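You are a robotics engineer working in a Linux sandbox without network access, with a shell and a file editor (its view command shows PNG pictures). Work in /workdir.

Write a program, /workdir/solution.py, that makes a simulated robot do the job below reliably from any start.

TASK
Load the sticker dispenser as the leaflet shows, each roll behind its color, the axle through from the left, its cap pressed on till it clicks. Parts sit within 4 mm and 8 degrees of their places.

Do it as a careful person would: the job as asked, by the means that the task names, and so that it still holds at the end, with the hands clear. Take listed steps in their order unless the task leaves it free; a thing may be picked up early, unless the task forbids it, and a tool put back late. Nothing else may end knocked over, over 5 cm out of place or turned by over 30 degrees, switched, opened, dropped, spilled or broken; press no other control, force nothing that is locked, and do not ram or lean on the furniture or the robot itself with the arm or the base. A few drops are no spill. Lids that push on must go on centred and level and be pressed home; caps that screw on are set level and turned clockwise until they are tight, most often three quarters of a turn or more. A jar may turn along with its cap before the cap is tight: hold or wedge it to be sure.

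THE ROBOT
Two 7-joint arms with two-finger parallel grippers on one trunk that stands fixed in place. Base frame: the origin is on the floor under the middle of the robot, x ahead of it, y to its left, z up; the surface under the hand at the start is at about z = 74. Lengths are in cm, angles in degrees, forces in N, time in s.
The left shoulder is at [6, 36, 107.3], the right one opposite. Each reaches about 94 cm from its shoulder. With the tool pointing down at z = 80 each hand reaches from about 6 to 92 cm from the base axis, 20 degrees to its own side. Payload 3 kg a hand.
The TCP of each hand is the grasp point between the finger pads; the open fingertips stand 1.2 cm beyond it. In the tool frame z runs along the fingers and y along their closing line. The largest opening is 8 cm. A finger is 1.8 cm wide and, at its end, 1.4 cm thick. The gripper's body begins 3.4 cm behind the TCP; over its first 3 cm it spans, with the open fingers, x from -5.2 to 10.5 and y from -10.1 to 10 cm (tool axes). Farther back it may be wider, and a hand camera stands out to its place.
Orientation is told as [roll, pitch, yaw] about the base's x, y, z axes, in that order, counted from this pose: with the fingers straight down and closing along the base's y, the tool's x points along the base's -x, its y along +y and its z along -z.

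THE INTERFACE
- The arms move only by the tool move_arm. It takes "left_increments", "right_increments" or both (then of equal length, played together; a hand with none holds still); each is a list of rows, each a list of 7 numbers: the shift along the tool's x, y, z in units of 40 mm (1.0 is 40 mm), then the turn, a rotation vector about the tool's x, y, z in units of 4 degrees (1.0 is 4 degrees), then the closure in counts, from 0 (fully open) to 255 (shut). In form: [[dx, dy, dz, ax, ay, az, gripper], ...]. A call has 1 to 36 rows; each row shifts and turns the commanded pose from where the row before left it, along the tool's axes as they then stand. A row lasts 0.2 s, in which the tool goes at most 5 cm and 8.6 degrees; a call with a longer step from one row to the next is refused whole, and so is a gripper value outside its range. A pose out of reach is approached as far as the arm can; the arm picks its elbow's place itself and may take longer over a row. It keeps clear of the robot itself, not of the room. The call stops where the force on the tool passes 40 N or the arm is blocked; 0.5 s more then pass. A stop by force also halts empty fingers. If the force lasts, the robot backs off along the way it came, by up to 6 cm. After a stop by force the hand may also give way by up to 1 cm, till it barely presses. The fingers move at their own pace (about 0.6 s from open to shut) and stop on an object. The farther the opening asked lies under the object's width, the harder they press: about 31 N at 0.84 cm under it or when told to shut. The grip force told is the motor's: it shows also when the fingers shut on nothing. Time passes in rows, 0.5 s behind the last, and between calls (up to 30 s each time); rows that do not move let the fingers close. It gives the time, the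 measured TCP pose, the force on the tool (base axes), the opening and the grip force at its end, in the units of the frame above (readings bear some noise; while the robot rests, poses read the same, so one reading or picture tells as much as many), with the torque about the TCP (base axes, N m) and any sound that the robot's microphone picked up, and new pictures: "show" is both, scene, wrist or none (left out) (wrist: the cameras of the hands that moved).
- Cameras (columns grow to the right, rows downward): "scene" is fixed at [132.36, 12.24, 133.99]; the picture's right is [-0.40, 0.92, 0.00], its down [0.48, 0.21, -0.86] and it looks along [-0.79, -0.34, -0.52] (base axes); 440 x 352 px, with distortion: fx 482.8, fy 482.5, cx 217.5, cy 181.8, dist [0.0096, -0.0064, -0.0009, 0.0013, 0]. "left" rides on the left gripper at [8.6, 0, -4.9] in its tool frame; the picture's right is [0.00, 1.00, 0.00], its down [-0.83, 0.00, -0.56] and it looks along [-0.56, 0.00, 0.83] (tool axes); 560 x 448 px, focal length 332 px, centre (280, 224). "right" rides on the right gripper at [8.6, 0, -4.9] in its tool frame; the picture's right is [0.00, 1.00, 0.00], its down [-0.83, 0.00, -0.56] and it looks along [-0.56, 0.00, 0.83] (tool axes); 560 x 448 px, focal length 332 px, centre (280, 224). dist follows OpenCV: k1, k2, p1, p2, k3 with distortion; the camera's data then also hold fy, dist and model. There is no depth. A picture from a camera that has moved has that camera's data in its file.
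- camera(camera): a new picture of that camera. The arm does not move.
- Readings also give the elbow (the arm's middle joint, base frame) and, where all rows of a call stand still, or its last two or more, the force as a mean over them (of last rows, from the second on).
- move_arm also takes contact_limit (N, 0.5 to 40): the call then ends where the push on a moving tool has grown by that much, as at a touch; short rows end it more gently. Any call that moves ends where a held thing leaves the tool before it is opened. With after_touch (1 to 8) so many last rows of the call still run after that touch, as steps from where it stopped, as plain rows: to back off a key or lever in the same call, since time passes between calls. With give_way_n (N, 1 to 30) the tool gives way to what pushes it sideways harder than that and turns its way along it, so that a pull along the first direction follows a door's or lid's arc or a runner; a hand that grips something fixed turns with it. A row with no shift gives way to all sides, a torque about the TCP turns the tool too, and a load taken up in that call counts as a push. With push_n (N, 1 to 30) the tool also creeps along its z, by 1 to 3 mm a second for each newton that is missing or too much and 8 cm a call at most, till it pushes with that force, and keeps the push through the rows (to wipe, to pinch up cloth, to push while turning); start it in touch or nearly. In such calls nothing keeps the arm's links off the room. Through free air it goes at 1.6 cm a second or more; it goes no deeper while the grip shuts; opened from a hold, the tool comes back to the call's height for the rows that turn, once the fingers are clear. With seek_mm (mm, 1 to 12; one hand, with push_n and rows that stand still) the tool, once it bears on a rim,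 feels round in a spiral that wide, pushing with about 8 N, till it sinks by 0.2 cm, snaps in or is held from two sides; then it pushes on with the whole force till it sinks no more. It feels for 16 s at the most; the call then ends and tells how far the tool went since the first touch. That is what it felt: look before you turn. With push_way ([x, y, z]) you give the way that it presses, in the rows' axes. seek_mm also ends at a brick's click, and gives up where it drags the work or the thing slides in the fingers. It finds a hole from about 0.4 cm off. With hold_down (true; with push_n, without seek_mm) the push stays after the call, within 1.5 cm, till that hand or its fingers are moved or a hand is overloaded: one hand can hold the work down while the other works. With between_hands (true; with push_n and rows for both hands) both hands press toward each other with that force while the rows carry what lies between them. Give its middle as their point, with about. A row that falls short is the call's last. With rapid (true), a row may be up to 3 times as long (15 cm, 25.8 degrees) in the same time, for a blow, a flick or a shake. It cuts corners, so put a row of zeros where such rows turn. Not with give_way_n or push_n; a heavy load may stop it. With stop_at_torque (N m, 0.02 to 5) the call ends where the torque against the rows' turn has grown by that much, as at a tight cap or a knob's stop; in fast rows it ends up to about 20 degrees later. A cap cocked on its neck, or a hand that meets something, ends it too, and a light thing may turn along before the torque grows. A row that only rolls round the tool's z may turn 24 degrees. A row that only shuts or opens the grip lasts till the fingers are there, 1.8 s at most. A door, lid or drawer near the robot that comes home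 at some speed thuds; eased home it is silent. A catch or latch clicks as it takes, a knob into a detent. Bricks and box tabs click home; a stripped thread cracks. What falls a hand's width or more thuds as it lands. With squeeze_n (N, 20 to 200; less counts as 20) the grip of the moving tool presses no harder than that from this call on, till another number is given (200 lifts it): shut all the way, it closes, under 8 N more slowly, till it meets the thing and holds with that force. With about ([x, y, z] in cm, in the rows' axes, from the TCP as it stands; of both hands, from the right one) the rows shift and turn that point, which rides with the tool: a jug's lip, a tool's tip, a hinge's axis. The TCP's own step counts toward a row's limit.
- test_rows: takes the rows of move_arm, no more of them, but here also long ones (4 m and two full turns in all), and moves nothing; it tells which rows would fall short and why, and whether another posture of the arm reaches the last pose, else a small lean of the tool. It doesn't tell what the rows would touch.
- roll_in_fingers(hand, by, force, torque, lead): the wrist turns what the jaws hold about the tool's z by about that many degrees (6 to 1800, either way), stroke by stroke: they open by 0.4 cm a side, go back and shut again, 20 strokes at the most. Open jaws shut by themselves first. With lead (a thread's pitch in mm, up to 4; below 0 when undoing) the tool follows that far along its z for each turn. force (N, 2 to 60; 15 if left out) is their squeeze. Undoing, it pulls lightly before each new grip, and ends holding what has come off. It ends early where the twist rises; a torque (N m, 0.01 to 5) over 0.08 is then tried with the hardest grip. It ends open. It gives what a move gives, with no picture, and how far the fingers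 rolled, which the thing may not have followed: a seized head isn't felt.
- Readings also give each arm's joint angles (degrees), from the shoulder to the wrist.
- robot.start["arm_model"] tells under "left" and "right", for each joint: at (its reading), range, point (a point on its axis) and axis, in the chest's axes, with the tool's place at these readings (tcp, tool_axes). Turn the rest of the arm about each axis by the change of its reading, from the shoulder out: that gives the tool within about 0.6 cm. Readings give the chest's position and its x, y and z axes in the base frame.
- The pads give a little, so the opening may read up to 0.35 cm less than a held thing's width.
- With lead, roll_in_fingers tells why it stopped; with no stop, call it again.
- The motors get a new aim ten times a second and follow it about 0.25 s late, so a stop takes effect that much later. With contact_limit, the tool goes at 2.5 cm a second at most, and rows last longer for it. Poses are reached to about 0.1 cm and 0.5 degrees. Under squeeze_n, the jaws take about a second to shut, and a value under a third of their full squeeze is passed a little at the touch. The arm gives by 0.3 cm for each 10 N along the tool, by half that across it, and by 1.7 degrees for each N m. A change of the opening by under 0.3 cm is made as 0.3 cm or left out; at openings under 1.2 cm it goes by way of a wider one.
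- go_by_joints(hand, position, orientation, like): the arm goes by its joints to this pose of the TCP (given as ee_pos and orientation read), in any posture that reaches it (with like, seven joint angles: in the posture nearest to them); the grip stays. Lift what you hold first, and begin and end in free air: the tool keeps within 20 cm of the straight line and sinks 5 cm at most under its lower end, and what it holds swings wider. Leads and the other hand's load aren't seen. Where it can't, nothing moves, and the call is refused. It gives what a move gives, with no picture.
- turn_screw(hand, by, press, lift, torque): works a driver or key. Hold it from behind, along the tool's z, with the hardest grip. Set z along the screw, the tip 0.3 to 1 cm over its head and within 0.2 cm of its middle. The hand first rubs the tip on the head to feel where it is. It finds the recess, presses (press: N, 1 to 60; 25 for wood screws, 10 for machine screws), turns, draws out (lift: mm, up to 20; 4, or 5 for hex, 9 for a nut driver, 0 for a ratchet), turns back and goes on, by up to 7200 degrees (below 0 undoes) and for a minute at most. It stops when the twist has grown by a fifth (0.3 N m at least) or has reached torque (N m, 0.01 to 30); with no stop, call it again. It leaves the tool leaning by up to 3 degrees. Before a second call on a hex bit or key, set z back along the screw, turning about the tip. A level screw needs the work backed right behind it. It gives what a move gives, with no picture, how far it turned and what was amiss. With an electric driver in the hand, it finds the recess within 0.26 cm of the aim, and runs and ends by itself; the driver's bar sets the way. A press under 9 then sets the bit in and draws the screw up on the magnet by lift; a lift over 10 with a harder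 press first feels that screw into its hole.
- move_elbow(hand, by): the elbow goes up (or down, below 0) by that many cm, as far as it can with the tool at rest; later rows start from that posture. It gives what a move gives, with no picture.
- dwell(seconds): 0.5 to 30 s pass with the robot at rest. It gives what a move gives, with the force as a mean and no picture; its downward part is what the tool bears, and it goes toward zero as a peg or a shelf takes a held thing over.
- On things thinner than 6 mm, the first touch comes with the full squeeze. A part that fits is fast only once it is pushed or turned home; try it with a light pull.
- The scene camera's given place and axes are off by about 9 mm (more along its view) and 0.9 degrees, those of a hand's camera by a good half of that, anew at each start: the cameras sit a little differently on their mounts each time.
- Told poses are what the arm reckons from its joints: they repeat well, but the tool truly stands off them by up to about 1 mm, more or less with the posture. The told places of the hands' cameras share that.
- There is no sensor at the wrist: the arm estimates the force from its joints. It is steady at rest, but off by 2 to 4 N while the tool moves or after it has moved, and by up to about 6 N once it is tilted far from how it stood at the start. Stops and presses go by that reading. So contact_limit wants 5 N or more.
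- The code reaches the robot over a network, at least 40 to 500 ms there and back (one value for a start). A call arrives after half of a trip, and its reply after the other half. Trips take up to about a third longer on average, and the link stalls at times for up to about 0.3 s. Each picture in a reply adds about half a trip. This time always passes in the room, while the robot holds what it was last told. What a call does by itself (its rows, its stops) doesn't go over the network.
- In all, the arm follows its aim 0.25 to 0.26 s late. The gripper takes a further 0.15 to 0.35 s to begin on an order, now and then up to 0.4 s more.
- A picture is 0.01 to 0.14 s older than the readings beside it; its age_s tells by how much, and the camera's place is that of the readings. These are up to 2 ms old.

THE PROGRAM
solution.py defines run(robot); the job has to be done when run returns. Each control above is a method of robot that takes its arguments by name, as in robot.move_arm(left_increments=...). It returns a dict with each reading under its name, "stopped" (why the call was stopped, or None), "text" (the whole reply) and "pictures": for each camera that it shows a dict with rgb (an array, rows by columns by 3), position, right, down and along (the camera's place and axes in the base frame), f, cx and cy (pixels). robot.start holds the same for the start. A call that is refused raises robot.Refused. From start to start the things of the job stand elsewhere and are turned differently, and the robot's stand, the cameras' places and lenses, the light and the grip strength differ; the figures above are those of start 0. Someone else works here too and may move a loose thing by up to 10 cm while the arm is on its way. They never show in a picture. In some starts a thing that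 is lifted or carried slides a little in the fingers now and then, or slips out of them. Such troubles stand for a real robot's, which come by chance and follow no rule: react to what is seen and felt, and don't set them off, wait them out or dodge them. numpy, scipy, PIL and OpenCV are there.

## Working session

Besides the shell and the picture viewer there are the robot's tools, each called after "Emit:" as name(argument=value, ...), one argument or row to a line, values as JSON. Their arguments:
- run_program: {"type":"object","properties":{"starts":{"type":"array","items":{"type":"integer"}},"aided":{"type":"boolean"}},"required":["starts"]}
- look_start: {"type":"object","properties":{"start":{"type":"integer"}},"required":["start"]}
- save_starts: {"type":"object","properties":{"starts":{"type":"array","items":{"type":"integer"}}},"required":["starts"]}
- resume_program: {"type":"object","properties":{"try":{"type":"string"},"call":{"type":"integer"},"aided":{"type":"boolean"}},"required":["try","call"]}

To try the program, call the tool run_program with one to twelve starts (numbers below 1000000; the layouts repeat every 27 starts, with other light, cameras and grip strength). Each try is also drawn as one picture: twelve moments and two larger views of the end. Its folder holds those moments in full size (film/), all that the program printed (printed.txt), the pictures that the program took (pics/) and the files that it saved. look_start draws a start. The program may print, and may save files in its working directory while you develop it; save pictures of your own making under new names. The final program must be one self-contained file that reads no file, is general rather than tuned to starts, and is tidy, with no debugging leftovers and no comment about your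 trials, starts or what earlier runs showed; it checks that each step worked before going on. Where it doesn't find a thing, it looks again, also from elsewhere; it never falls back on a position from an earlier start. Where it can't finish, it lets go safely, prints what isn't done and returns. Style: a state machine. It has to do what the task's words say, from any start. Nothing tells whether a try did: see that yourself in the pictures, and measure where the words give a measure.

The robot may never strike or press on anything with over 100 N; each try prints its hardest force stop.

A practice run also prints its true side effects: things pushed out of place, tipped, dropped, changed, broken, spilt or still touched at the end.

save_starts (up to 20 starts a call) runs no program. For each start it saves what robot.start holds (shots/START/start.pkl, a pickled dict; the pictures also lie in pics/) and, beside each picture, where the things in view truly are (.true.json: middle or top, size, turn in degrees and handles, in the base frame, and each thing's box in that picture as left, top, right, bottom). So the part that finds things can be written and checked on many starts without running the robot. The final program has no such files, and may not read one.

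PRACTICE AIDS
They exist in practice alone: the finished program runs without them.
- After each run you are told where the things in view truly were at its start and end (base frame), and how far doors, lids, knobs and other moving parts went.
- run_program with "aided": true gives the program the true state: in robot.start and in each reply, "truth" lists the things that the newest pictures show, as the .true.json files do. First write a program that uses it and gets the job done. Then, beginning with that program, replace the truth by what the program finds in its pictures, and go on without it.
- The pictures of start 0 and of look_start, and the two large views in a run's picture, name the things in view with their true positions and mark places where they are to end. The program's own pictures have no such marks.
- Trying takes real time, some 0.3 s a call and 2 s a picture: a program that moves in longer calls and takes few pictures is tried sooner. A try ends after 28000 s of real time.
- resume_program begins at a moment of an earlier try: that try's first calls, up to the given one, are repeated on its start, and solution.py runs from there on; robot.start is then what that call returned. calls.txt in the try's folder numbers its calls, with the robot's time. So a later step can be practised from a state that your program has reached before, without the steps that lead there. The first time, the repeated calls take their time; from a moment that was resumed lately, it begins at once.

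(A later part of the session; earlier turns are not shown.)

```bash
cd /workdir && ls && cat mk.sh && wc -l src/*.py && cat src/a_geom.py src/b_shapes.py
```

```text
ba.py
cal1.pkl
dv.py
ed.py
f2.py
f3.py
fitdim.py
frame0.pkl
frame1.pkl
hand.py
kin.py
lay.py
lg.sh
mk.sh
mn.py
old
pads.pkl
pics
rc.py
rect.py
runs
shots
solution.py
src
start0
sv.py
t1.py
t10.py
t11.py
t12.py
t13.py
t14.py
t15.py
t16.py
t17.py
t18.py
t2.py
t3.py
t4.py
t5.py
t6.py
t7.py
t8.py
t9.py
tr.py
v
vs.py
cd /workdir; cat src/a_geom.py src/b_shapes.py src/c_vision.py src/d_bench.py src/e_plan.py src/f_hand.py src/g_job.py $([ "$1" = final ] || echo src/z_dev.py) > solution.py; python -c "import ast;ast.parse(open('solution.py').read())"
  149 src/a_geom.py
  223 src/b_shapes.py
  244 src/c_vision.py
  248 src/d_bench.py
  230 src/e_plan.py
   93 src/f_hand.py
  306 src/g_job.py
   72 src/z_dev.py
 1565 total
import collections
import dataclasses
import enum
import functools
import itertools

import cv2
import numpy as np
from scipy import ndimage
from scipy.spatial.transform import Rotation

# Lengths are in cm, angles in degrees. A pose is a 4 x 4 matrix; most helpers take stacks of them.

X, Y, Z = AXES = np.eye(3)


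def unit(v):
    return v / (np.linalg.norm(v, axis=-1, keepdims=True) + 1e-12)


def grid(*ranges):
    return np.stack(np.meshgrid(*ranges, indexing="ij"), -1).reshape(-1, len(ranges))


def steps(reach, step):
    return np.arange(-round(reach / step), round(reach / step) + 1) * step


def shift(x=0.0, y=0.0, z=0.0):
    offset = np.stack(np.broadcast_arrays(x, y, z), -1)
    pose = np.tile(np.eye(4), offset.shape[:-1] + (1, 1))
    pose[..., :3, 3] = offset
    return pose


def turn(axis, angle):
    angle = np.radians(np.asarray(angle, float))[..., None, None]
    cross = np.zeros((4, 4))
    cross[:3, :3] = np.cross(AXES, axis)
    return np.eye(4) + np.sin(angle) * cross + (1 - np.cos(angle)) * (cross @ cross)


def twist(offset, rotvec):
    pose = shift(*offset)
    pose[:3, :3] = Rotation.from_rotvec(rotvec).as_matrix()
    return pose


def inverse(pose):
    return np.linalg.inv(pose)


def carry(pose, points):
    return np.insert(points, 3, 1, -1) @ np.swapaxes(pose[..., :3, :], -1, -2).copy()


def coordinates(pose, points):
    """Like carry for a single pose, but with x, y and z as three arrays."""
    return (pose[:3, :3] @ points.reshape(-1, 3).T + pose[:3, 3:]).reshape((3,) + points.shape[:-1])


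def where(pose):
    return pose[..., :3, 3]


def rotvec(pose):
    return Rotation.from_matrix(pose[..., :3, :3]).as_rotvec()


def heading(pose):
    return np.degrees(np.arctan2(pose[..., 1, 0], pose[..., 0, 0]))


def apart(a, b):
    """Distance and angle between two poses."""
    return np.linalg.norm(where(a) - where(b)), np.degrees(np.linalg.norm(rotvec(inverse(a) @ b)))


def between(a, b, count):
    """Poses along the straight way from a (left out) to b."""
    spin = rotvec(inverse(a) @ b)
    return np.array([shift(*(where(b) - where(a)) * t) @ a @ twist(0 * X, spin * t)
                     for t in np.arange(1, count + 1) / count])


FINGERS_DOWN = turn(Y, 180)


class Kinematics:
    """One arm's joints, from the model that the robot gives."""

    def __init__(self, start, side):
        model = start["arm_model"][side]
        self.chest = shift(*start["chest position"])
        self.chest[:3, :3] = np.transpose(start["chest axes"])
        self.axes = unit(np.array(model["axis"]))
        self.points = np.array(model["point"])
        self.at = np.array(model["at"])
        self.low, self.high = np.transpose(model["range"])
        self.tool = shift(*model["tcp"])
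        self.tool[:3, :3] = Rotation.from_matrix(np.transpose(model["tool_axes"])).as_matrix()
        self.shoulder = carry(self.chest, self.points[:1])[0]

    def forward(self, joints):
        """The tool's pose, and a point on and the direction of each joint's axis."""
        link, points, axes = np.tile(self.chest, joints.shape[:-1] + (1, 1)), [], []
        for j, (axis, point) in enumerate(zip(self.axes, self.points)):
            points.append(link[..., :3, :3] @ point + where(link))
            axes.append(link[..., :3, :3] @ axis)
            step = turn(axis, joints[..., j] - self.at[j])
            step[..., :3, 3] = point - step[..., :3, :3] @ point
            link = link @ step
        return link @ self.tool, np.stack(points, -2), np.stack(axes, -2)

    def step(self, joints, goal, free=np.ones(7)):
        """The least change of the free joints that brings the tool toward goal, and the miss before it."""
        tool, points, axes = self.forward(joints)
        swing = 0.5 * np.cross(tool[..., :3, :3], goal[..., :3, :3], axis=-2).sum(-1)
        miss = np.concatenate([(where(goal) - where(tool)) / 30, swing], -1)
        slope = np.concatenate([np.cross(axes, where(tool)[..., None, :] - points) / 30, axes], -1) * free[:, None]
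        normal = np.swapaxes(slope, -1, -2) @ slope + 1e-4 * np.eye(6)
        change = np.degrees(slope @ np.linalg.solve(normal, miss[..., None]))[..., 0]
        change /= np.maximum(1, abs(change).max(-1, keepdims=True) / 25)
        return joints + change, 30 * np.linalg.norm(miss, axis=-1)

    def solve(self, goals):
        """Joints that reach the goals with the elbow straight above the arm; NaN where there are none."""
        reach = where(goals) - 20 * goals[..., :3, 2] - self.shoulder
        stretch = np.clip((np.linalg.norm(reach, axis=-1) - 40) / 40, 0, 1)
        joints = np.array([0, 0, 0, 140, 0, 45, -45]) + stretch[..., None] * [0, 50, 0, -70, 0, 10, 0]
        joints[..., 0] = np.degrees(np.arctan2(reach[..., 1], reach[..., 0])) * np.sign(self.axes[0, 2])
        tool, _, axes = self.forward(joints)
        local = inverse(tool) @ goals
        roll = np.degrees(np.arctan2(local[..., 1, 0] - local[..., 0, 1], local[..., 0, 0] + local[..., 1, 1]))
        joints[..., 6] += roll * np.sign((axes[..., 6, :] * tool[..., :3, 2]).sum(-1))
        for _ in range(12):
            joints, miss = self.step(joints, goals, np.arange(7) != 2)
        middle = (self.low[6] + self.high[6]) / 2
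        joints[..., 6] = (joints[..., 6] - middle + 180) % 360 - 180 + middle
        return np.where(miss[..., None] < 0.05, joints, np.nan)

    def follow(self, joints, poses):
        """The joints through which the arm passes when its tool is led through poses."""
        path = []
        for goal in poses:
            for _ in range(4):
                joints, miss = self.step(joints, goal)
            path.append(np.where(miss[..., None] < 0.1, joints, np.nan))


class Solids:
    """Blocks and rods: a pose and half sizes for each. A rod lies along its own x."""

    def __init__(self, poses=(), halves=(), rods=()):
        self.poses = np.reshape(poses, (-1, 4, 4))
        self.halves = np.reshape(halves, (-1, 3))
        self.rods = np.array(rods, bool)

    def __add__(self, other):
        return Solids(np.r_[self.poses, other.poses], np.r_[self.halves, other.halves], np.r_[self.rods, other.rods])

    def at(self, pose):
        return Solids(pose @ self.poses, self.halves, self.rods)

    def __getitem__(self, chosen):
        return Solids(self.poses[chosen], self.halves[chosen], self.rods[chosen])

    def around(self, a, b, radius):
        """The solids that may come within radius of the line from a to b."""
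        offsets, way = where(self.poses) - a, b - a
        offsets = offsets - np.clip(offsets @ way / (way @ way + 1e-9), 0, 1)[:, None] * way
        return self[np.linalg.norm(offsets, axis=1) < radius + np.linalg.norm(self.halves, axis=1)]

    def distance(self, points):
        """How far each point lies outside the nearest solid; below 0 inside."""
        least = np.full(points.shape[:-1], np.inf)
        for back, half, rod in zip(inverse(self.poses), self.halves, self.rods):
            x, y, z = abs(coordinates(back, points))
            over = [x - half[0], np.hypot(y, z) - half[1]] if rod else [x - half[0], y - half[1], z - half[2]]
            outside = np.sqrt(sum(np.maximum(side, 0) ** 2 for side in over))
            least = np.minimum(least, outside + np.minimum(np.maximum.reduce(over), 0))
        return least

    def hide(self, points, eye):
        """Which points lie behind a solid, seen from the eye."""
        hidden = np.zeros(points.shape[:-1], bool)
        for back, half, rod in zip(inverse(self.poses), self.halves - 0.02, self.rods):
            start = coordinates(back, points)
            ray = coordinates(back, eye + np.zeros(points.shape[:-2] + (3,)))[..., None] - start + 1e-9
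            enter, leave = 0, 1
            for k in range(1 if rod else 3):
                middle, spread = -start[k] / ray[k], half[k] / abs(ray[k])
                enter, leave = np.maximum(enter, middle - spread), np.minimum(leave, middle + spread)
            if rod:
                square = ray[1] ** 2 + ray[2] ** 2
                middle = -(start[1] * ray[1] + start[2] * ray[2]) / square
                spread = np.sqrt(np.maximum(middle ** 2 - (start[1] ** 2 + start[2] ** 2 - half[1] ** 2) / square, 0))
                enter, leave = np.maximum(enter, middle - spread), np.minimum(leave, middle + spread)
            hidden |= leave > enter
        return hidden


def block(x, y, z):
    """The block that fills three ranges."""
    ends = np.array([x, y, z], float)
    return Solids(shift(*ends.mean(1)), np.ptp(ends, axis=1) / 2, [False])


def span(half, middle=0.0):
    return middle - half, middle + half


ALONG_Z = turn(Y, -90)


class Shape:
    """What a thing looks like: its solids, points along its edges, and patches of known colour."""

    def __init__(self, step=0.5):
        self.step, self.solids = step, Solids()
        self.points, self.tangents = np.zeros((2, 0, 3))
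        self.outlined, self.patches = [], []

    def line(self, a, b):
        way = np.subtract(b, a)
        count = max(2, round(np.linalg.norm(way) / self.step))
        self.points = np.r_[self.points, a + np.linspace(0, 1, count + 2)[1:-1, None] * way]
        self.tangents = np.r_[self.tangents, np.tile(unit(way), (count, 1))]

    def rectangle(self, x, y, z):
        corners = [(x[0], y[0], z), (x[1], y[0], z), (x[1], y[1], z), (x[0], y[1], z)]
        for k in range(4):
            self.line(corners[k - 1], corners[k])

    def ring(self, pose, radius, count=14):
        around = pose @ turn(X, np.arange(count) * 360 / count)
        self.points = np.r_[self.points, where(around) + radius * around[:, :3, 1]]
        self.tangents = np.r_[self.tangents, around[:, :3, 2]]

    def box(self, x, y, z, foot=True):
        self.solids += block(x, y, z)
        for level in z if foot else z[1:]:
            self.rectangle(x, y, level)
        for corner in itertools.product(x, y):
            self.line((*corner, z[0]), (*corner, z[1]))

    def rod(self, pose, x, radius, rims=14):
        self.solids += Solids(pose @ shift(np.mean(x)), (np.ptp(x) / 2, radius, radius), [True])
        self.outlined.append((pose, np.linspace(*x, max(3, round(np.ptp(x) / self.step)) + 2)[1:-1], radius))
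        for end in x if rims else ():
            self.ring(pose @ shift(end), radius, rims)

    def patch(self, tint, x, y, z, pose=shift()):
        self.patches.append((tint, carry(pose, grid(*map(np.atleast_1d, (x, y, z))))))

    @property
    def radius(self):
        return np.linalg.norm(self.points, axis=1).mean()

    def edges(self, eye):
        """Points and directions of the edges, with the outlines that the rods show to the eye."""
        lead = eye.shape[:-1] + (1, 1)
        points, tangents = [np.tile(self.points, lead)], [self.tangents]
        for pose, stations, radius in self.outlined:
            axis, ray = pose[:3, 0], eye - where(pose)
            ray = ray - (ray @ axis)[..., None] * axis
            lean = np.minimum(radius / np.linalg.norm(ray, axis=-1, keepdims=True), 1)
            for side in (-1, 1):
                out = lean * unit(ray) + side * np.sqrt(1 - lean ** 2) * np.cross(axis, unit(ray))
                points.append(where(pose) + radius * out[..., None, :] + stations[:, None] * axis)
                tangents.append(np.tile(axis, (len(stations), 1)))
        return np.concatenate(points, -2), np.concatenate(tangents)


# The dispenser's axes: x along the axle from the left to the right, y to the back, z up from the table.
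# Each part's own axes are those that it has when it is in its place.
AXLE_Y, AXLE_Z, WALL_X, SLOT_X, PIN_X, PIN_Y = 1.4, 4.4, 6.05, 2.017, 5.8, -3.42
BAYS = {"green": -4.04, "yellow": 0.0, "red": 4.04}


def frame_shape():
    shape = Shape()
    shape.box(span(7.5), span(5.5), (0, 1.18), foot=False)
    shape.patch("blue", (0, -4, 4), (1.4, -3, 4.6), 1.5)
    shape.patch("table", span(9), span(7), 0)
    for side in (-1, 1):
        shape.box((side * 5.545, side * WALL_X), span(3.51, 1.41), (1.18, 6))
        shape.ring(shift(side * 5.545, AXLE_Y, AXLE_Z), 0.6)
        shape.ring(shift(side * WALL_X, AXLE_Y, AXLE_Z), 0.7)
        shape.box(span(0.54, side * SLOT_X), span(3.85, 1.41), (1.18, 2.8), foot=False)
        shape.rectangle(span(0.374, side * SLOT_X), span(3.71, 1.41), 2.8)
        post = shift(side * PIN_X, PIN_Y) @ ALONG_Z
        shape.rod(post, (1.18, 2.6), 0.59, rims=10)
        shape.rod(post, (2.6, 4.0), 0.28, rims=0)
        shape.ring(post @ shift(4.3), 0.18, 6)
        shape.solids += block(span(5.5), (AXLE_Y + side * 2.2, AXLE_Y + side * 2.43), (1.18, 2.4))
    for tint, x in BAYS.items():
        shape.rectangle(span(1.68, x), span(0.63, -4.714), 1.18)
        shape.patch(tint, span(1.35, x), span(0.3, -4.714), 1.18)
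        for y in span(2.43, AXLE_Y):
            shape.line((x - 1.3, y, 2.58), (x + 1.3, y, 2.58))
    return shape


def plate_shape():
    shape = Shape()
    shape.box(span(0.2), span(3.5), span(3.7))
    for x in span(0.2):
        shape.ring(shift(x, 0, -0.5), 0.65)
    shape.patch("grey", 0, (0, -2.7, 2.7), (1.2, 2.6))
    shape.patch("pale", 0, (0, -1.5, 1.5, -3, 3), 3.65)
    return shape


def roll_shape(tint):
    shape = Shape()
    shape.rod(shift(), span(1.25), 2.8, rims=28)
    for x in span(1.25):
        shape.ring(shift(x), 1.25)
    shape.patch(tint, (0, -0.8, 0.8), (0, -1.5, 1.5), (0, -1.5, 1.5))
    return shape


def axle_shape():
    shape = Shape(0.7)
    shape.rod(shift(), (-7.58, -5.83), 1.1)
    shape.rod(shift(), (-5.83, 6.9), 0.5, rims=0)
    shape.patch("metal", (-4, -2, 0, 2, 4, 6), 0, 0)
    shape.patch("black", (-6.7, -6.3, -7.1), span(0.5), 0)
    return shape


def cap_shape():
    shape = Shape(0.4)
    shape.rod(shift(), span(1.0), 1.1, rims=20)
    shape.patch("black", (0, -0.5, 0.5), span(0.5), span(0.5))
    shape.patch("table", 0, span(2), span(2))
    return shape


def bar_shape():
    shape = Shape(0.7)
    shape.box(span(6.6), span(0.7), span(0.7))
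    for x, z in itertools.product(span(PIN_X), span(0.7)):
        shape.ring(shift(x, 0, z) @ ALONG_Z, 0.33, 10)
    shape.patch("metal", (0, -1.6, 1.6, -3.2, 3.2, -4.8, 4.8), 0, 0)
    shape.patch("table", (-7, 0, 7), span(2.2), 0)
    return shape


def leaflet_shape():
    """The leaflet, from the middle of its foot; it leans back toward +y."""
    shape, board = Shape(1.5), shift(0, 0, 0.45) @ turn(X, 60)
    for x in (-21, -10.1, 0, 10.1, 21):
        shape.line(*carry(board, np.array([(x, 1, 0), (x, 25, 0)])))
    for y in (0, 13.7, 30.1):
        shape.line(*carry(board, np.array([(-21, y, 0), (21, y, 0)])))
    for x in (0, -19.5, 19.5):
        shape.patch("pale", span(0.5, x), (1.5, 12.5), 0, board)
    shape.patch("table", steps(18, 9), -1.5, 0)
    for x in span(24):
        shape.patch("table", x, (1, 3, 5), 0)
    shape.solids = block(span(21), (0, 30.1), (-0.5, 0)).at(board) + block(span(20), (9, 19), (0, 14))
    return shape


def table_edge_shape():
    shape = Shape(1.2)
    shape.line((-30, 0, 0), (30, 0, 0))
    shape.patch("table", steps(25, 5), 1, 0)
    return shape
```

```bash
cd /workdir && cat src/c_vision.py
```

```text
MOUNT = shift(8.6, 0, -4.9) @ turn(Y, -34.26) @ turn(Z, 90)
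# Colours as log(red / green), log(blue / green) and log(green), counted from the table's: middle and spread.
TINTS = {"table": ((0, 0, 0), (0.03, 0.05, 0.4)), "black": ((-0.07, 0.17, -1.4), (0.08, 0.12, 0.55)),
         "blue": ((-0.21, 0.38, -0.9), (0.08, 0.12, 0.45)), "pale": ((-0.08, 0.17, 0.1), (0.06, 0.07, 0.5)),
         "metal": ((-0.07, 0.16, -0.1), (0.06, 0.09, 0.5)),
         "grey": ((-0.02, 0.08, -0.3), (0.05, 0.08, 0.25)), "green": ((-0.7, -0.45, -0.5), (0.35, 0.35, 1)),
         "red": ((0.8, 0.1, -0.9), (0.4, 0.25, 1)), "yellow": ((0.03, -1.0, 0), (0.12, 0.45, 1))}
DIRECTIONS = 8


def pad_shape(gap):
    """The two fingers at an opening, with the edges of their dark pads that the hand's camera sees."""
    shape = Shape(0.12)
    for side in (1, -1):
        for a, b in (((0.6, 0.25, 1.027), (0.6, 0.8, 1.027)), ((0.9, 0.892, -0.55), (0.9, 0.869, 0.8)),
                     ((0.85, 0.768, -0.728), (-0.65, 0.761, -0.728)), ((-0.72, 0.25, -0.758), (-0.72, 0.7, -0.758))):
            shape.line(*((np.array([a, b]) + [0, gap / 2, 0]) * [1, side, 1]))
        shape.patch("black", (0.7, -0.5), side * (gap / 2 + np.array([0.1, 0.6])), (-0.55, 0.75))
    return shape


def finger_blocks(gap):
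    return sum((block(span(0.9), (side * gap / 2, side * (gap / 2 + 1.37)), (-0.75, 1.15))
                + block(span(1.0), (side * (gap / 2 + 0.8), side * (gap / 2 + 2.5)), (-3.6, -0.9))
                for side in (-1, 1)), Solids())


class Body:
    """A pose to be fitted: on the table, or riding with a hand's tool. It strays from home by about slack."""

    def __init__(self, shape, pose, slack, hand=None):
        self.shape, self.pose, self.home, self.slack, self.hand = shape, pose, pose, slack, hand
        self.support = 0.0

    def placed(self, view, poses=None):
        poses = self.pose if poses is None else poses
        return view.tool @ poses if self.hand else poses

    def strayed(self):
        return np.r_[where(self.pose) - where(self.home), rotvec(self.pose @ inverse(self.home))]

    def slope(self, view, points, pull):
        """How the edge points move across their edges in the picture as this pose shifts and turns."""
        axes = view.tool[:3, :3] if self.hand else AXES
        return np.c_[pull @ axes, np.cross(points - where(self.placed(view)), pull) @ axes]

    def nudge(self, change):
        self.pose = twist(where(self.pose) + change[:3], change[3:]) @ shift(*-where(self.pose)) @ self.pose


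class View:
    """A picture of a hand's camera."""

    def __init__(self, hand, picture, gap):
        told = shift(*picture["position"])
        told[:3, :3] = Rotation.from_matrix(np.c_[picture["right"], picture["down"], picture["along"]]).as_matrix()
        self.hand, self.tool, self.gap = hand, told @ inverse(MOUNT), gap
        self.focal, self.centre = picture["f"], np.array([picture["cx"], picture["cy"]]) - 0.5
        self.rgb = picture["rgb"].astype(np.float32) / 255
        self.size = np.array(self.rgb.shape[1::-1])
        self.whole = np.pad(np.ones(self.size[::-1] - 12, np.uint8), 6)
        root = np.sqrt(self.rgb + 0.01)
        light = root @ np.float32([0.3, 0.55, 0.15])
        channels = np.dstack([light, 0.7 * (root[..., 0] - root[..., 1]), 0.7 * (light - root[..., 2])])
        self.image = cv2.GaussianBlur(channels, (0, 0), 0.6)
        logs = np.log(cv2.blur(self.rgb, (3, 3)) + 0.02)
        self.colours = np.dstack([logs[..., 0] - logs[..., 1], logs[..., 2] - logs[..., 1], logs[..., 1]])

    @property
    def camera(self):
        return self.hand.mount.placed(self)

    def project(self, points):
        x, y, z = coordinates(inverse(self.camera), points)
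        scale = self.focal / np.maximum(z, 1e-3)
        return np.stack([x * scale + self.centre[0], y * scale + self.centre[1]], -1)

    def past_fingers(self):
        mask = self.whole.copy()
        fingers = finger_blocks(self.gap).at(self.tool)
        for corners in carry(fingers.poses, grid(*[span(1)] * 3) * (fingers.halves[:, None] + 0.05)):
            cv2.fillConvexPoly(mask, cv2.convexHull(self.project(corners).astype(np.int32)), 0)
        return mask

    def shows(self, pixels, shape=None):
        """Which pixels lie inside the picture and, unless the shape is the pads', clear of the fingers."""
        return self.read(self.whole if shape is PADS else self.past_fingers, pixels) > 0

    def read(self, layers, pixels):
        columns, rows = (np.clip(pixels[..., k] + 0.5, 0, self.size[k] - 1).astype(int) for k in (0, 1))
        return layers[rows, columns]

    def tinted(self, tint):
        """How well each pixel goes with a colour, from 0 to 1."""
        middle, spread = np.array(TINTS[tint])
        scaled = cv2.transform(self.colours, np.c_[np.diag(1 / spread), -(self.hand.table_colour + middle) / spread])
        return np.exp(cv2.transform(scaled ** 2, np.full((1, 3), -0.5)))

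    def lines(self):
        """For each pixel and direction, how plainly an edge across that direction runs nearby."""
        dx, dy = (cv2.Sobel(self.image, -1, *order, scale=1 / 8) for order in ((1, 0), (0, 1)))
        power = (dx ** 2 + dy ** 2).sum(-1) + 1e-9
        layers = []
        for angle in np.arange(DIRECTIONS, dtype=np.float32) * np.pi / DIRECTIONS:
            share = ((dx * np.cos(angle) + dy * np.sin(angle)) ** 2).sum(-1) / power
            layer = cv2.blur(share ** 8 * power / (power + 0.012 ** 2), (3, 3))
            layers.append(cv2.GaussianBlur(cv2.dilate(layer, np.ones((3, 3))), (0, 0), 1.5))
        return np.dstack(layers) - 0.7 * np.mean(layers, 0)[..., None]

    def edges(self, shape, poses, screens, every=1):
        """A shape's edge points, their pixels, the directions across the edges, and which are in sight."""
        eye = where(inverse(poses) @ self.camera)
        local, tangents = (part[..., ::every, :] for part in shape.edges(eye))
        points = carry(poses, local)
        pixels = self.project(points)
        along = self.project(carry(poses, local + 0.01 * tangents)) - pixels
        middle = points.reshape(-1, 3).mean(0)
        screens = screens.around(middle, where(self.camera), np.linalg.norm(points - middle, axis=-1).max())
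        seen = self.shows(pixels, shape) & ~shape.solids.hide(local, eye) & ~screens.hide(points, where(self.camera))
        return points, pixels, unit(along[..., ::-1] * [1, -1]), seen

    def nearest_edges(self, pixels, normals, reach):
        """How far along each normal the picture has an edge, and how plain that edge is (0 to 1)."""
        steps = np.arange(-reach - 1, reach + 1.01, 0.5)
        profile = 0
        for aside in (-1.5, -0.5, 0.5, 1.5):
            at = (pixels + aside * normals[:, ::-1] * [1, -1])[:, None] + steps[:, None] * normals[:, None]
            profile += cv2.remap(self.image, at.astype(np.float32), None, cv2.INTER_CUBIC,
                                 borderMode=cv2.BORDER_REPLICATE) / 4
        slope, steps = np.linalg.norm(profile[:, 2:] - profile[:, :-2], axis=2), steps[2:-2]
        before, here, after = slope[:, :-2], slope[:, 1:-1], slope[:, 2:]
        merit = ((here > before) & (here >= after) & (here > 0.008)) * np.sqrt(np.minimum(here, 0.1))
        merit = merit * np.exp(-0.5 * (steps / (0.6 * reach)) ** 2)
        best = np.arange(len(merit)), merit.argmax(1)
        offsets = steps[best[1]] + (before - after)[best] / (4 * np.minimum((before - 2 * here + after)[best], -1e-9))
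        found = merit[best] > 0
        return np.where(found, offsets, 0), found * np.minimum(here[best] / 0.04, 1)


def fit(sightings, free, reaches=(6, 4, 3, 2, 2, 1.5)):
    """Moves the free bodies till the edges of each sighting (view, body, screens) lie on those in its picture."""
    for body in free:
        body.support = 0.0
    for reach in reaches:
        slopes, offsets, weights, owners = [], [], [], []
        for view, body, screens in sightings:
            points, pixels, normals, seen = view.edges(body.shape, body.placed(view), screens)
            if seen.sum() < 4:
                continue
            points, pixels, normals = points[seen], pixels[seen], normals[seen]
            offset, weight = view.nearest_edges(pixels, normals, reach)
            pull = np.stack([((view.project(points + 1e-4 * axis) - pixels) * normals).sum(1) / 1e-4
                             for axis in AXES], 1)
            slopes.append(np.hstack([((other is body) - (other is view.hand.mount)) * other.slope(view, points, pull)
                                     for other in free]))
            offsets.append(offset)
            weights.append(weight)
            owners += [body] * len(offset)
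        if not slopes:
            return
        slope, offset, weight = map(np.concatenate, (slopes, offsets, weights))
        firmness = np.concatenate([np.r_[body.slack[:3], np.radians(body.slack[3:])] for body in free]) ** -2
        strayed = np.concatenate([body.strayed() for body in free])
        miss = offset
        for _ in range(5):
            trust = weight / (1 + (miss / (0.3 * reach)) ** 2)
            change = np.linalg.solve(slope.T * trust @ slope + np.diag(firmness),
                                     slope.T @ (trust * offset) - firmness * strayed)
            miss = offset - slope @ change
        for body, part in zip(free, change.reshape(-1, 6)):
            body.nudge(part)
    for body in set(owners):
        own = np.array([owner is body for owner in owners])
        hits = np.minimum(2 * weight, 1) * np.exp(-(1.5 * miss / reach) ** 2)
        body.support = hits[own].sum() / (own.sum() + 0.15 * len(body.shape.points))


def colour_marks(body, poses, views, screens=Solids()):
    """For each pose, how well the pictures show the body's colours where they should be."""
    marks = []
    for tint, spots in body.shape.patches:
        if tint == "table" and body.hand:
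            continue
        total, count, points = 0.1 * len(spots), 0.3 * len(spots), carry(poses, spots)
        for view in views:
            placed = carry(view.tool, points) if body.hand else points
            pixels = view.project(placed)
            shown = view.shows(pixels, body.shape) & ~screens.hide(placed, where(view.camera))
            total = total + (view.read(view.tinted(tint), pixels) * shown).sum(-1)
            count = count + shown.sum(-1)
        marks.append(np.log(total / count))
    return np.exp(np.mean(marks, 0))


def edge_marks(body, poses, views):
    """For each pose, how well the pictures show the body's edges where they should be."""
    total, count = 0, 0
    for view in views:
        _, pixels, normals, seen = view.edges(body.shape, body.placed(view, poses), Solids(),
                                              1 + len(body.shape.points) // 150)
        direction = np.rint(np.arctan2(normals[..., 1], normals[..., 0]) / np.pi * DIRECTIONS).astype(int)
        marks = np.take_along_axis(view.read(view.lines, pixels), direction[..., None] % DIRECTIONS, -1)[..., 0]
        total, count = total + (marks * seen).sum(-1), count + seen.sum(-1)
    return total / (count + 0.15 * seen.shape[-1])


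def best_of(body, poses, views, screens, tries=3, reaches=(6, 4, 3, 2, 2, 1.5)):
    """Gives the body the best of many poses, fitted to the edges. Returns a mark for it, from 0 to 1."""
    colour = colour_marks(body, poses, views)
    likely = np.argsort(-colour)[:800]
    poses = poses[likely]
    marks = edge_marks(body, poses, views) + 0.5 * colour[likely]
    spots, results = carry(poses, np.vstack([spots for _, spots in body.shape.patches])), []
    for _ in range(tries):
        best = marks.argmax()
        marks[np.linalg.norm(spots[:, :, None] - spots[best], axis=-1).min(-1).max(-1) < 0.3 + body.shape.radius / 8] = -1
        body.pose = body.home = poses[best]
        fit([(view, body, screens) for view in views], [body], reaches)
        body.colour = colour_marks(body, body.pose, views, screens)
        results.append((body.support * np.sqrt(body.colour), body.pose, body.home))
    mark, body.pose, body.home = max(results, key=lambda result: result[0])
    return mark


def resting_poses(shape, rest, spots, views, screens, step):
    """Poses worth a closer look for a shape that rests on the table at one of the spots."""
    places = spots + where(rest)
    total, count = 0, 0.3
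    for view in views:
        pixels = view.project(places)
        seen = view.shows(pixels) & ~screens.hide(places, where(view.camera))
        total = total + seen * view.read(cv2.dilate(view.tinted(shape.patches[0][0]), np.ones((7, 7))), pixels)
        count = count + seen
    marks = total / count * (screens.distance(places) > 0.8)
    likely = np.argsort(-marks)[:np.clip((marks > 0.6 * marks.max()).sum(), 1, 1500)]
    count = int(2 * np.pi * shape.radius / step)
    return (shift(*spots[likely].T)[:, None] @ turn(Z, np.arange(count) * 360 / count) @ rest).reshape(-1, 4, 4)


PADS = pad_shape(8)
```

```bash
cd /workdir && cat src/d_bench.py
```

```text
# How far a fit may shift and turn a thing.
ON_TABLE = (1, 1, 0.002, 0.005, 0.005, 10)
UPRIGHT = (1, 1, 0.5, 0.15, 0.15, 10)
ANYHOW = (1, 1, 1, 10, 10, 10)
IN_FINGERS = (0.5, 0.04, 0.5, 0.4, 8, 0.4)
FOUND = 0.17
# Rounded edges make things look a little smaller, hence lower, than they are.
SHORTFALL = 0.11
TRUNK = (block((-40, 18), span(50), (0, 76)) + block((-40, 5), span(10), (0, 150))
         + Solids(shift(6, span(36), 60) @ ALONG_Z, [(55, 8, 8)] * 2, [True] * 2))
HALF_TURN = turn(Z, [0, 180])
SPINS = turn(X, np.arange(0, 360, 15))

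# A tool pose in a part's axes, the width that the fingers find there, and the opening with which they come.
Grasp = collections.namedtuple("Grasp", "pose width opening cost")
# How a part is put at a site: its seat there, the offsets from the seat by which it comes, the opening to let go.
Placing = collections.namedtuple("Placing", "grasps seat way play backing", defaults=[None])
# How the other hand takes the thrust meanwhile: ways of its tool in the dispenser's axes, and its opening.
Backing = collections.namedtuple("Backing", "ways opening")


def pointing(x, y, z, yaw=0, tilt=0):
    """A tool pose. At yaw 0 its camera is on the -x side; tilt swings the fingers toward the camera's side."""
    return shift(x, y, z) @ turn(Z, yaw) @ turn(Y, tilt) @ FINGERS_DOWN


def way(*offsets):
    return shift(*np.transpose(offsets))


class Thing(Body):
    """Something on the bench. rests: how it may stand on the table, first the way that it is laid out."""

    def __init__(self, name, shape, rests=(shift(),)):
        super().__init__(shape, None, ON_TABLE)
        self.name, self.rests = name, rests


class Part(Thing):
    """likeness: the turns that leave it as it is. turning: how it is laid down anew where it lies wrong for fitting."""

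    def __init__(self, name, shape, rests, likeness, fitting, turning=None):
        super().__init__(name, shape, rests)
        self.likeness, self.fitting, self.turning, self.seated = likeness.reshape(-1, 4, 4), fitting, turning, False

    def is_at(self, pose):
        """Whether the part sits within 4 mm and 8 degrees of a pose."""
        alike = self.pose @ self.likeness
        return any(distance < 0.4 and angle < 8 for distance, angle in (apart(other, pose) for other in alike))


def backing_at(x, opening):
    """The fingertips come down outside of a point on the axle's line and move in against it."""
    tools = [pointing(0, 0, -0.3, yaw, tilt) @ shift(-0.9 if yaw else 0.9, 0, -1.15)
             for yaw, tilt in ((0, -30), (0, -15), (180, 20), (0, -2), (180, 3), (180, 40))]
    point = shift(x, AXLE_Y, AXLE_Z) @ turn(Z, 180 * (x > 0))
    return Backing(np.array([point @ way((-1.5, 0, 9), (-1.5, 0, 0), (0, 0, 0)) @ tool for tool in tools]), opening)


def laying(grasps, rest, play, lean=0, gap=0.1):
    """A part is set down on the table, leaning by so much from the rest into which it then drops."""
    return Placing(grasps, rest, way((0, 0, 7), (0, 0, gap)) @ turn(Y, lean), play)


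def frame_part():
    by_cradle = [Grasp(pointing(0, AXLE_Y, 2.6, yaw, tilt), 4.86, 6.4, abs(tilt) / 10)
                 for yaw in (0, 180) for tilt in (0, -10, 10)]
    by_ribs = [Grasp(pointing(0, AXLE_Y, 3.0, yaw, tilt), 5.04, 5.7, 1 + abs(tilt) / 10)
               for yaw in (-90, 90) for tilt in (0, -8, 8)]
    return Part("frame", frame_shape(), [shift()], shift(),
                Placing(by_cradle + by_ribs, shift(), way((0, 0, 11), (0, 0, 0)), 5.9))


def plate_part(name, x):
    grasps = [Grasp(pointing(0, 0, 2.5, yaw, tilt), 7.0, 8, abs(tilt - 5) / 20)
              for yaw in (0, 180) for tilt in (5, -10, 20, 32)]
    by_corners = [Grasp(turn(Z, yaw) @ pointing(1.37, 0, 2.9, 0, 44), 7.0, 8, 3) for yaw in (0, 180)]
    flat = [Grasp(pointing(1.1, 0, 0, 0, 90), 7.0, 8, 0)]
    rests = [shift(0, 0, 4.3), shift(0, 0, 0.2) @ ALONG_Z]
    return Part(name, plate_shape(), rests, HALF_TURN,
                Placing(grasps + by_corners, shift(x, AXLE_Y, 4.9), way((0, 0, 9), (0, 0, 2.3), (0, 0, 0)), 7.9),
                laying(flat, rests[1], 8))


def roll_part(tint):
    grasps = [Grasp(pointing(0, 0, 0.65, yaw), 5.55, 7.2, 0) for yaw in (0, 180)]
    flat = [Grasp(pointing(0.45, 0, 0.3, 0, 58), 5.55, 7.2, 0)]
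    rests = [shift(0, 0, 3.7), shift(0, 0, 2.8), shift(0, 0, 1.25) @ ALONG_Z]
    return Part(tint + " roll", roll_shape(tint), rests, HALF_TURN[:, None] @ SPINS,
                Placing(grasps, shift(BAYS[tint], AXLE_Y, 4.35), way((0, 0, 8), (0, 0, 0.42)), 6.6),
                laying(grasps + flat, rests[1], 6.6, -6, 0.2))


def axle_part():
    grasps = [Grasp(pointing(-7.05, 0, 0.03, yaw, tilt), 2.15, 3.8, cost)
              for yaw, tilt, cost in ((180, 9, 0), (180, 18, 0.3), (180, 1, 0.5), (0, 0, 1))]
    rests = [shift(0, 0, 2.28), shift(0, 0, 0.8) @ turn(Y, 2.7)]
    return Part("axle", axle_shape(), rests, SPINS,
                Placing(grasps, shift(-0.22, AXLE_Y, AXLE_Z),
                        way((0, 0, 10), (-15.5, 0, 7), (-15.5, 0, 0), (0, 0, 0)), 3.4, backing_at(WALL_X + 0.1, 3)),
                laying(grasps, rests[1], 3.4))


def cap_part():
    lying = [Grasp(pointing(0.55, 0, 0.55, yaw, tilt), 2.15, 3.8, cost)
             for yaw, tilt, cost in ((180, -15, 0), (0, 15, 0), (180, -2, 0.3), (0, 2, 0.3))]
    standing = [Grasp(turn(Z, yaw) @ pointing(0.7, 0, 0, 0, 68), 2.15, 4, 0) for yaw in (0,)]
    rests = [shift(0, 0, 1) @ ALONG_Z, shift(0, 0, 1.1)]
    return Part("cap", cap_shape(), rests, SPINS,
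                Placing(lying, shift(WALL_X + 1, AXLE_Y, AXLE_Z), way((2.5, 0, 7), (2.5, 0, 0), (0, 0, 0)), 3.4,
                        backing_at(-7.8, 0)),
                laying(standing + lying, rests[1], 3.0, -24, 0.55))


def bar_part():
    grasps = [Grasp(turn(Z, yaw) @ pointing(x, 0, 1.25, 0, tilt), 1.35, 3.4, cost)
              for yaw in (0, 180) for x, tilt, cost in ((0, 0, 0), (4, 10, 1), (4, 22, 1.2))]
    rests = [shift(0, 0, 0.7)]
    return Part("guide bar", bar_shape(), rests, HALF_TURN[:, None] @ turn(X, [0, 180]),
                Placing(grasps, shift(0, PIN_Y, 3.3), way((0, 0, 8), (0, 0, 2.1), (0, 0, 1.2)), 1.75),
                laying(grasps, rests[0], 3))


class Bench:
    """What is known of the table and the things on it."""

    def __init__(self):
        self.level = 74.0
        self.frame, self.leaflet = frame_part(), Thing("leaflet", leaflet_shape())
        self.plates = [plate_part("left plate", -SLOT_X), plate_part("right plate", SLOT_X)]
        self.rolls = [roll_part(tint) for tint in BAYS]
        self.axle, self.cap, self.bar = axle_part(), cap_part(), bar_part()
        self.parts = [*self.plates, *self.rolls, self.axle, self.cap, self.bar]
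        self.in_order = [self.frame, *self.parts]
        self.things = [self.frame, self.leaflet, *self.rolls, *self.plates, self.axle, self.cap, self.bar]
        self.clear()

    def clear(self):
        self.holders = self.bounds = self.drops = Solids()
        for thing in self.things:
            thing.pose = None

    @property
    def dispenser(self):
        return [self.frame] + [part for part in self.parts if part.seated]

    def solids(self, *left_out):
        for part in self.dispenser[1:]:
            part.pose = None if self.frame.pose is None else self.frame.pose @ part.fitting.seat
        return sum((thing.shape.solids.at(thing.pose) for thing in self.things
                    if thing.pose is not None and not thing.hand and thing not in left_out), self.holders)

    def obstacles(self, *left_out):
        return self.solids(*left_out) + self.bounds + TRUNK + block(span(200), span(200), (0, self.level))

    def on_table(self, middle, yaw):
        return shift(middle[0], middle[1], self.level) @ turn(Z, yaw)

    def search(self, thing, views, rests, slack=ON_TABLE, middle=(65, -5), reach=50):
        """Looks for a thing in the pictures, within reach of a point of the table. Tells whether it is there."""
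        step = 1.0 if thing is self.leaflet else 0.6
        spots = grid(steps(reach, step), steps(reach, step), [0]) + [middle[0], middle[1], self.level]
        spots = spots[(self.bounds + self.drops).distance(spots) > 0]
        screens, results, thing.slack = self.solids(thing), [], slack
        for rest in rests:
            poses = resting_poses(thing.shape, rest, spots, views, screens, step)
            results.append((best_of(thing, poses, views, screens, tries=4), thing.pose, thing.home))
        thing.mark, pose, thing.home = max(results, key=lambda result: result[0])
        thing.pose = pose if thing.mark > FOUND else None
        return thing.pose is not None

    def locate(self, part, views, middle, reach):
        if self.search(part, views, part.rests, ON_TABLE, middle, reach):
            return True
        return False

    def track(self, thing, view, slack=ON_TABLE):
        """Finds a thing anew near where it was. Tells whether it is there."""
        if thing.hand:
            tries = grid(steps(1.2, 0.15), steps(1.2, 0.15), steps(18, 3))
            poses = shift(tries[:, 0], 0, tries[:, 1]) @ turn(Y, tries[:, 2]) @ thing.pose
        else:
            tries = grid(steps(0.75, 0.25), steps(0.75, 0.25), steps(6, 2))
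            poses = shift(*(where(thing.pose) + tries * [1, 1, 0]).T) @ turn(Z, tries[:, 2])
            poses = poses @ shift(*-where(thing.pose)) @ thing.pose
        held, screens, before, thing.slack = view.hand.load, self.solids(thing), thing.pose, slack
        if held not in (None, thing):
            screens += held.shape.solids.at(held.placed(view))
        thing.mark = best_of(thing, poses, [view], screens, 2, (12, 8, 6, 4, 3, 3) if thing.hand else (7, 5, 3, 2, 2, 2))
        if thing.mark < FOUND:
            thing.pose = before
        return thing.mark >= FOUND

    def lay_out(self, views):
        """Works out the stand and the tray from the parts in them, and how far the job's share of the bench goes."""
        stand, tray = (np.mean([where(part.pose) for part in parts], 0) for parts in (self.plates, self.rolls))
        yaw = heading(self.plates[0].pose)
        row = self.on_table(stand, yaw + 180 * round((heading(self.leaflet.pose) - yaw) / 180))
        self.holders = (block(span(3.5), span(3.5), (0, 0.5)) + block(span(3), span(2.7), (0, 1.9))).at(row)
        self.holders += block(span(9), span(3), (0, 1.96)).at(self.on_table(tray, yaw))
        (tray_x, _, _), (_, back, _) = carry(inverse(row), np.array([tray, where(self.leaflet.pose)]))
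        onward = -np.sign(tray_x)
        wall = block(span(150), (back + 20, back + 60), (-80, 150))
        self.bounds = (wall + block((21 * onward, 90 * onward), span(60), (-1, 30))).at(row)
        edge = Body(table_edge_shape(), None, UPRIGHT)
        best_of(edge, row @ shift(tray_x / 2, np.arange(-45, -6, 0.2)), views, self.solids())
        front = where(inverse(row) @ edge.pose)[1]
        self.drops = (block(span(150), (front - 90, front), span(30)) + block(span(150), (back + 4, back + 90), span(30))
                      + block((tray_x - 11 * onward, tray_x - 90 * onward), span(90), span(30))).at(row)

    def add_cradle(self):
        cradle = block(span(5.5), span(1.5), (0, 0.5)) + block(span(4.5), span(1.0), (0, 1.7))
        self.holders += cradle.at(self.on_table(where(self.axle.pose), heading(self.axle.pose)))


def calibrate_on_fingers(hand, views):
    """Finds how a hand's camera really sits from where it sees the open fingers."""
    hand.table_colour = np.median([view.colours[::4, ::4] for view in views], axis=(0, 1, 2))
    pads = Body(PADS, shift(), (0.5, 0.5, 0.5, 0.01, 0.01, 0.01), hand)
    offsets = grid(steps(1.5, 0.08), steps(1.5, 0.08), steps(2.7, 0.15)) @ MOUNT[:3, :3].T
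    hand.mount.pose = MOUNT
    best_of(pads, shift(*offsets.T), views, Solids(), tries=1)
    hand.mount.pose = inverse(pads.pose) @ MOUNT


def calibrate(bench, views, reaches):
    """Fits the cameras' mounts, the table's height and the things found so far to all the pictures at once."""
    hands = {view.hand: Body(PADS, shift(), ON_TABLE, view.hand) for view in views}
    things = [thing for thing in bench.things if thing.pose is not None and thing is not bench.leaflet]
    sightings = [(view, hands[view.hand], Solids()) for view in views]
    sightings += [(view, thing, bench.solids(thing)) for view in views for thing in things]
    for thing in things:
        thing.slack = UPRIGHT
    fit(sightings, [hand.mount for hand in hands] + things, reaches)
    bench.level = SHORTFALL + np.median([where(thing.pose)[2] - where(thing.rests[0])[2] for thing in things])
    for thing in things:
        yaw = heading(thing.pose @ inverse(thing.rests[0]))
        thing.pose = thing.home = bench.on_table(where(thing.pose), yaw) @ thing.rests[0]
    around = carry(bench.frame.pose, grid(steps(14, 1), steps(12, 1), [0]))
    for hand in hands:
        colours = []
        for view in views:
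            pixels = view.project(around)
            bare = view.shows(pixels) & ~bench.solids().hide(around, where(view.camera)) & (view.hand is hand)
            colours.append(view.read(view.colours, pixels[bare]))
        hand.table_colour = np.median(np.concatenate(colours), 0)
```

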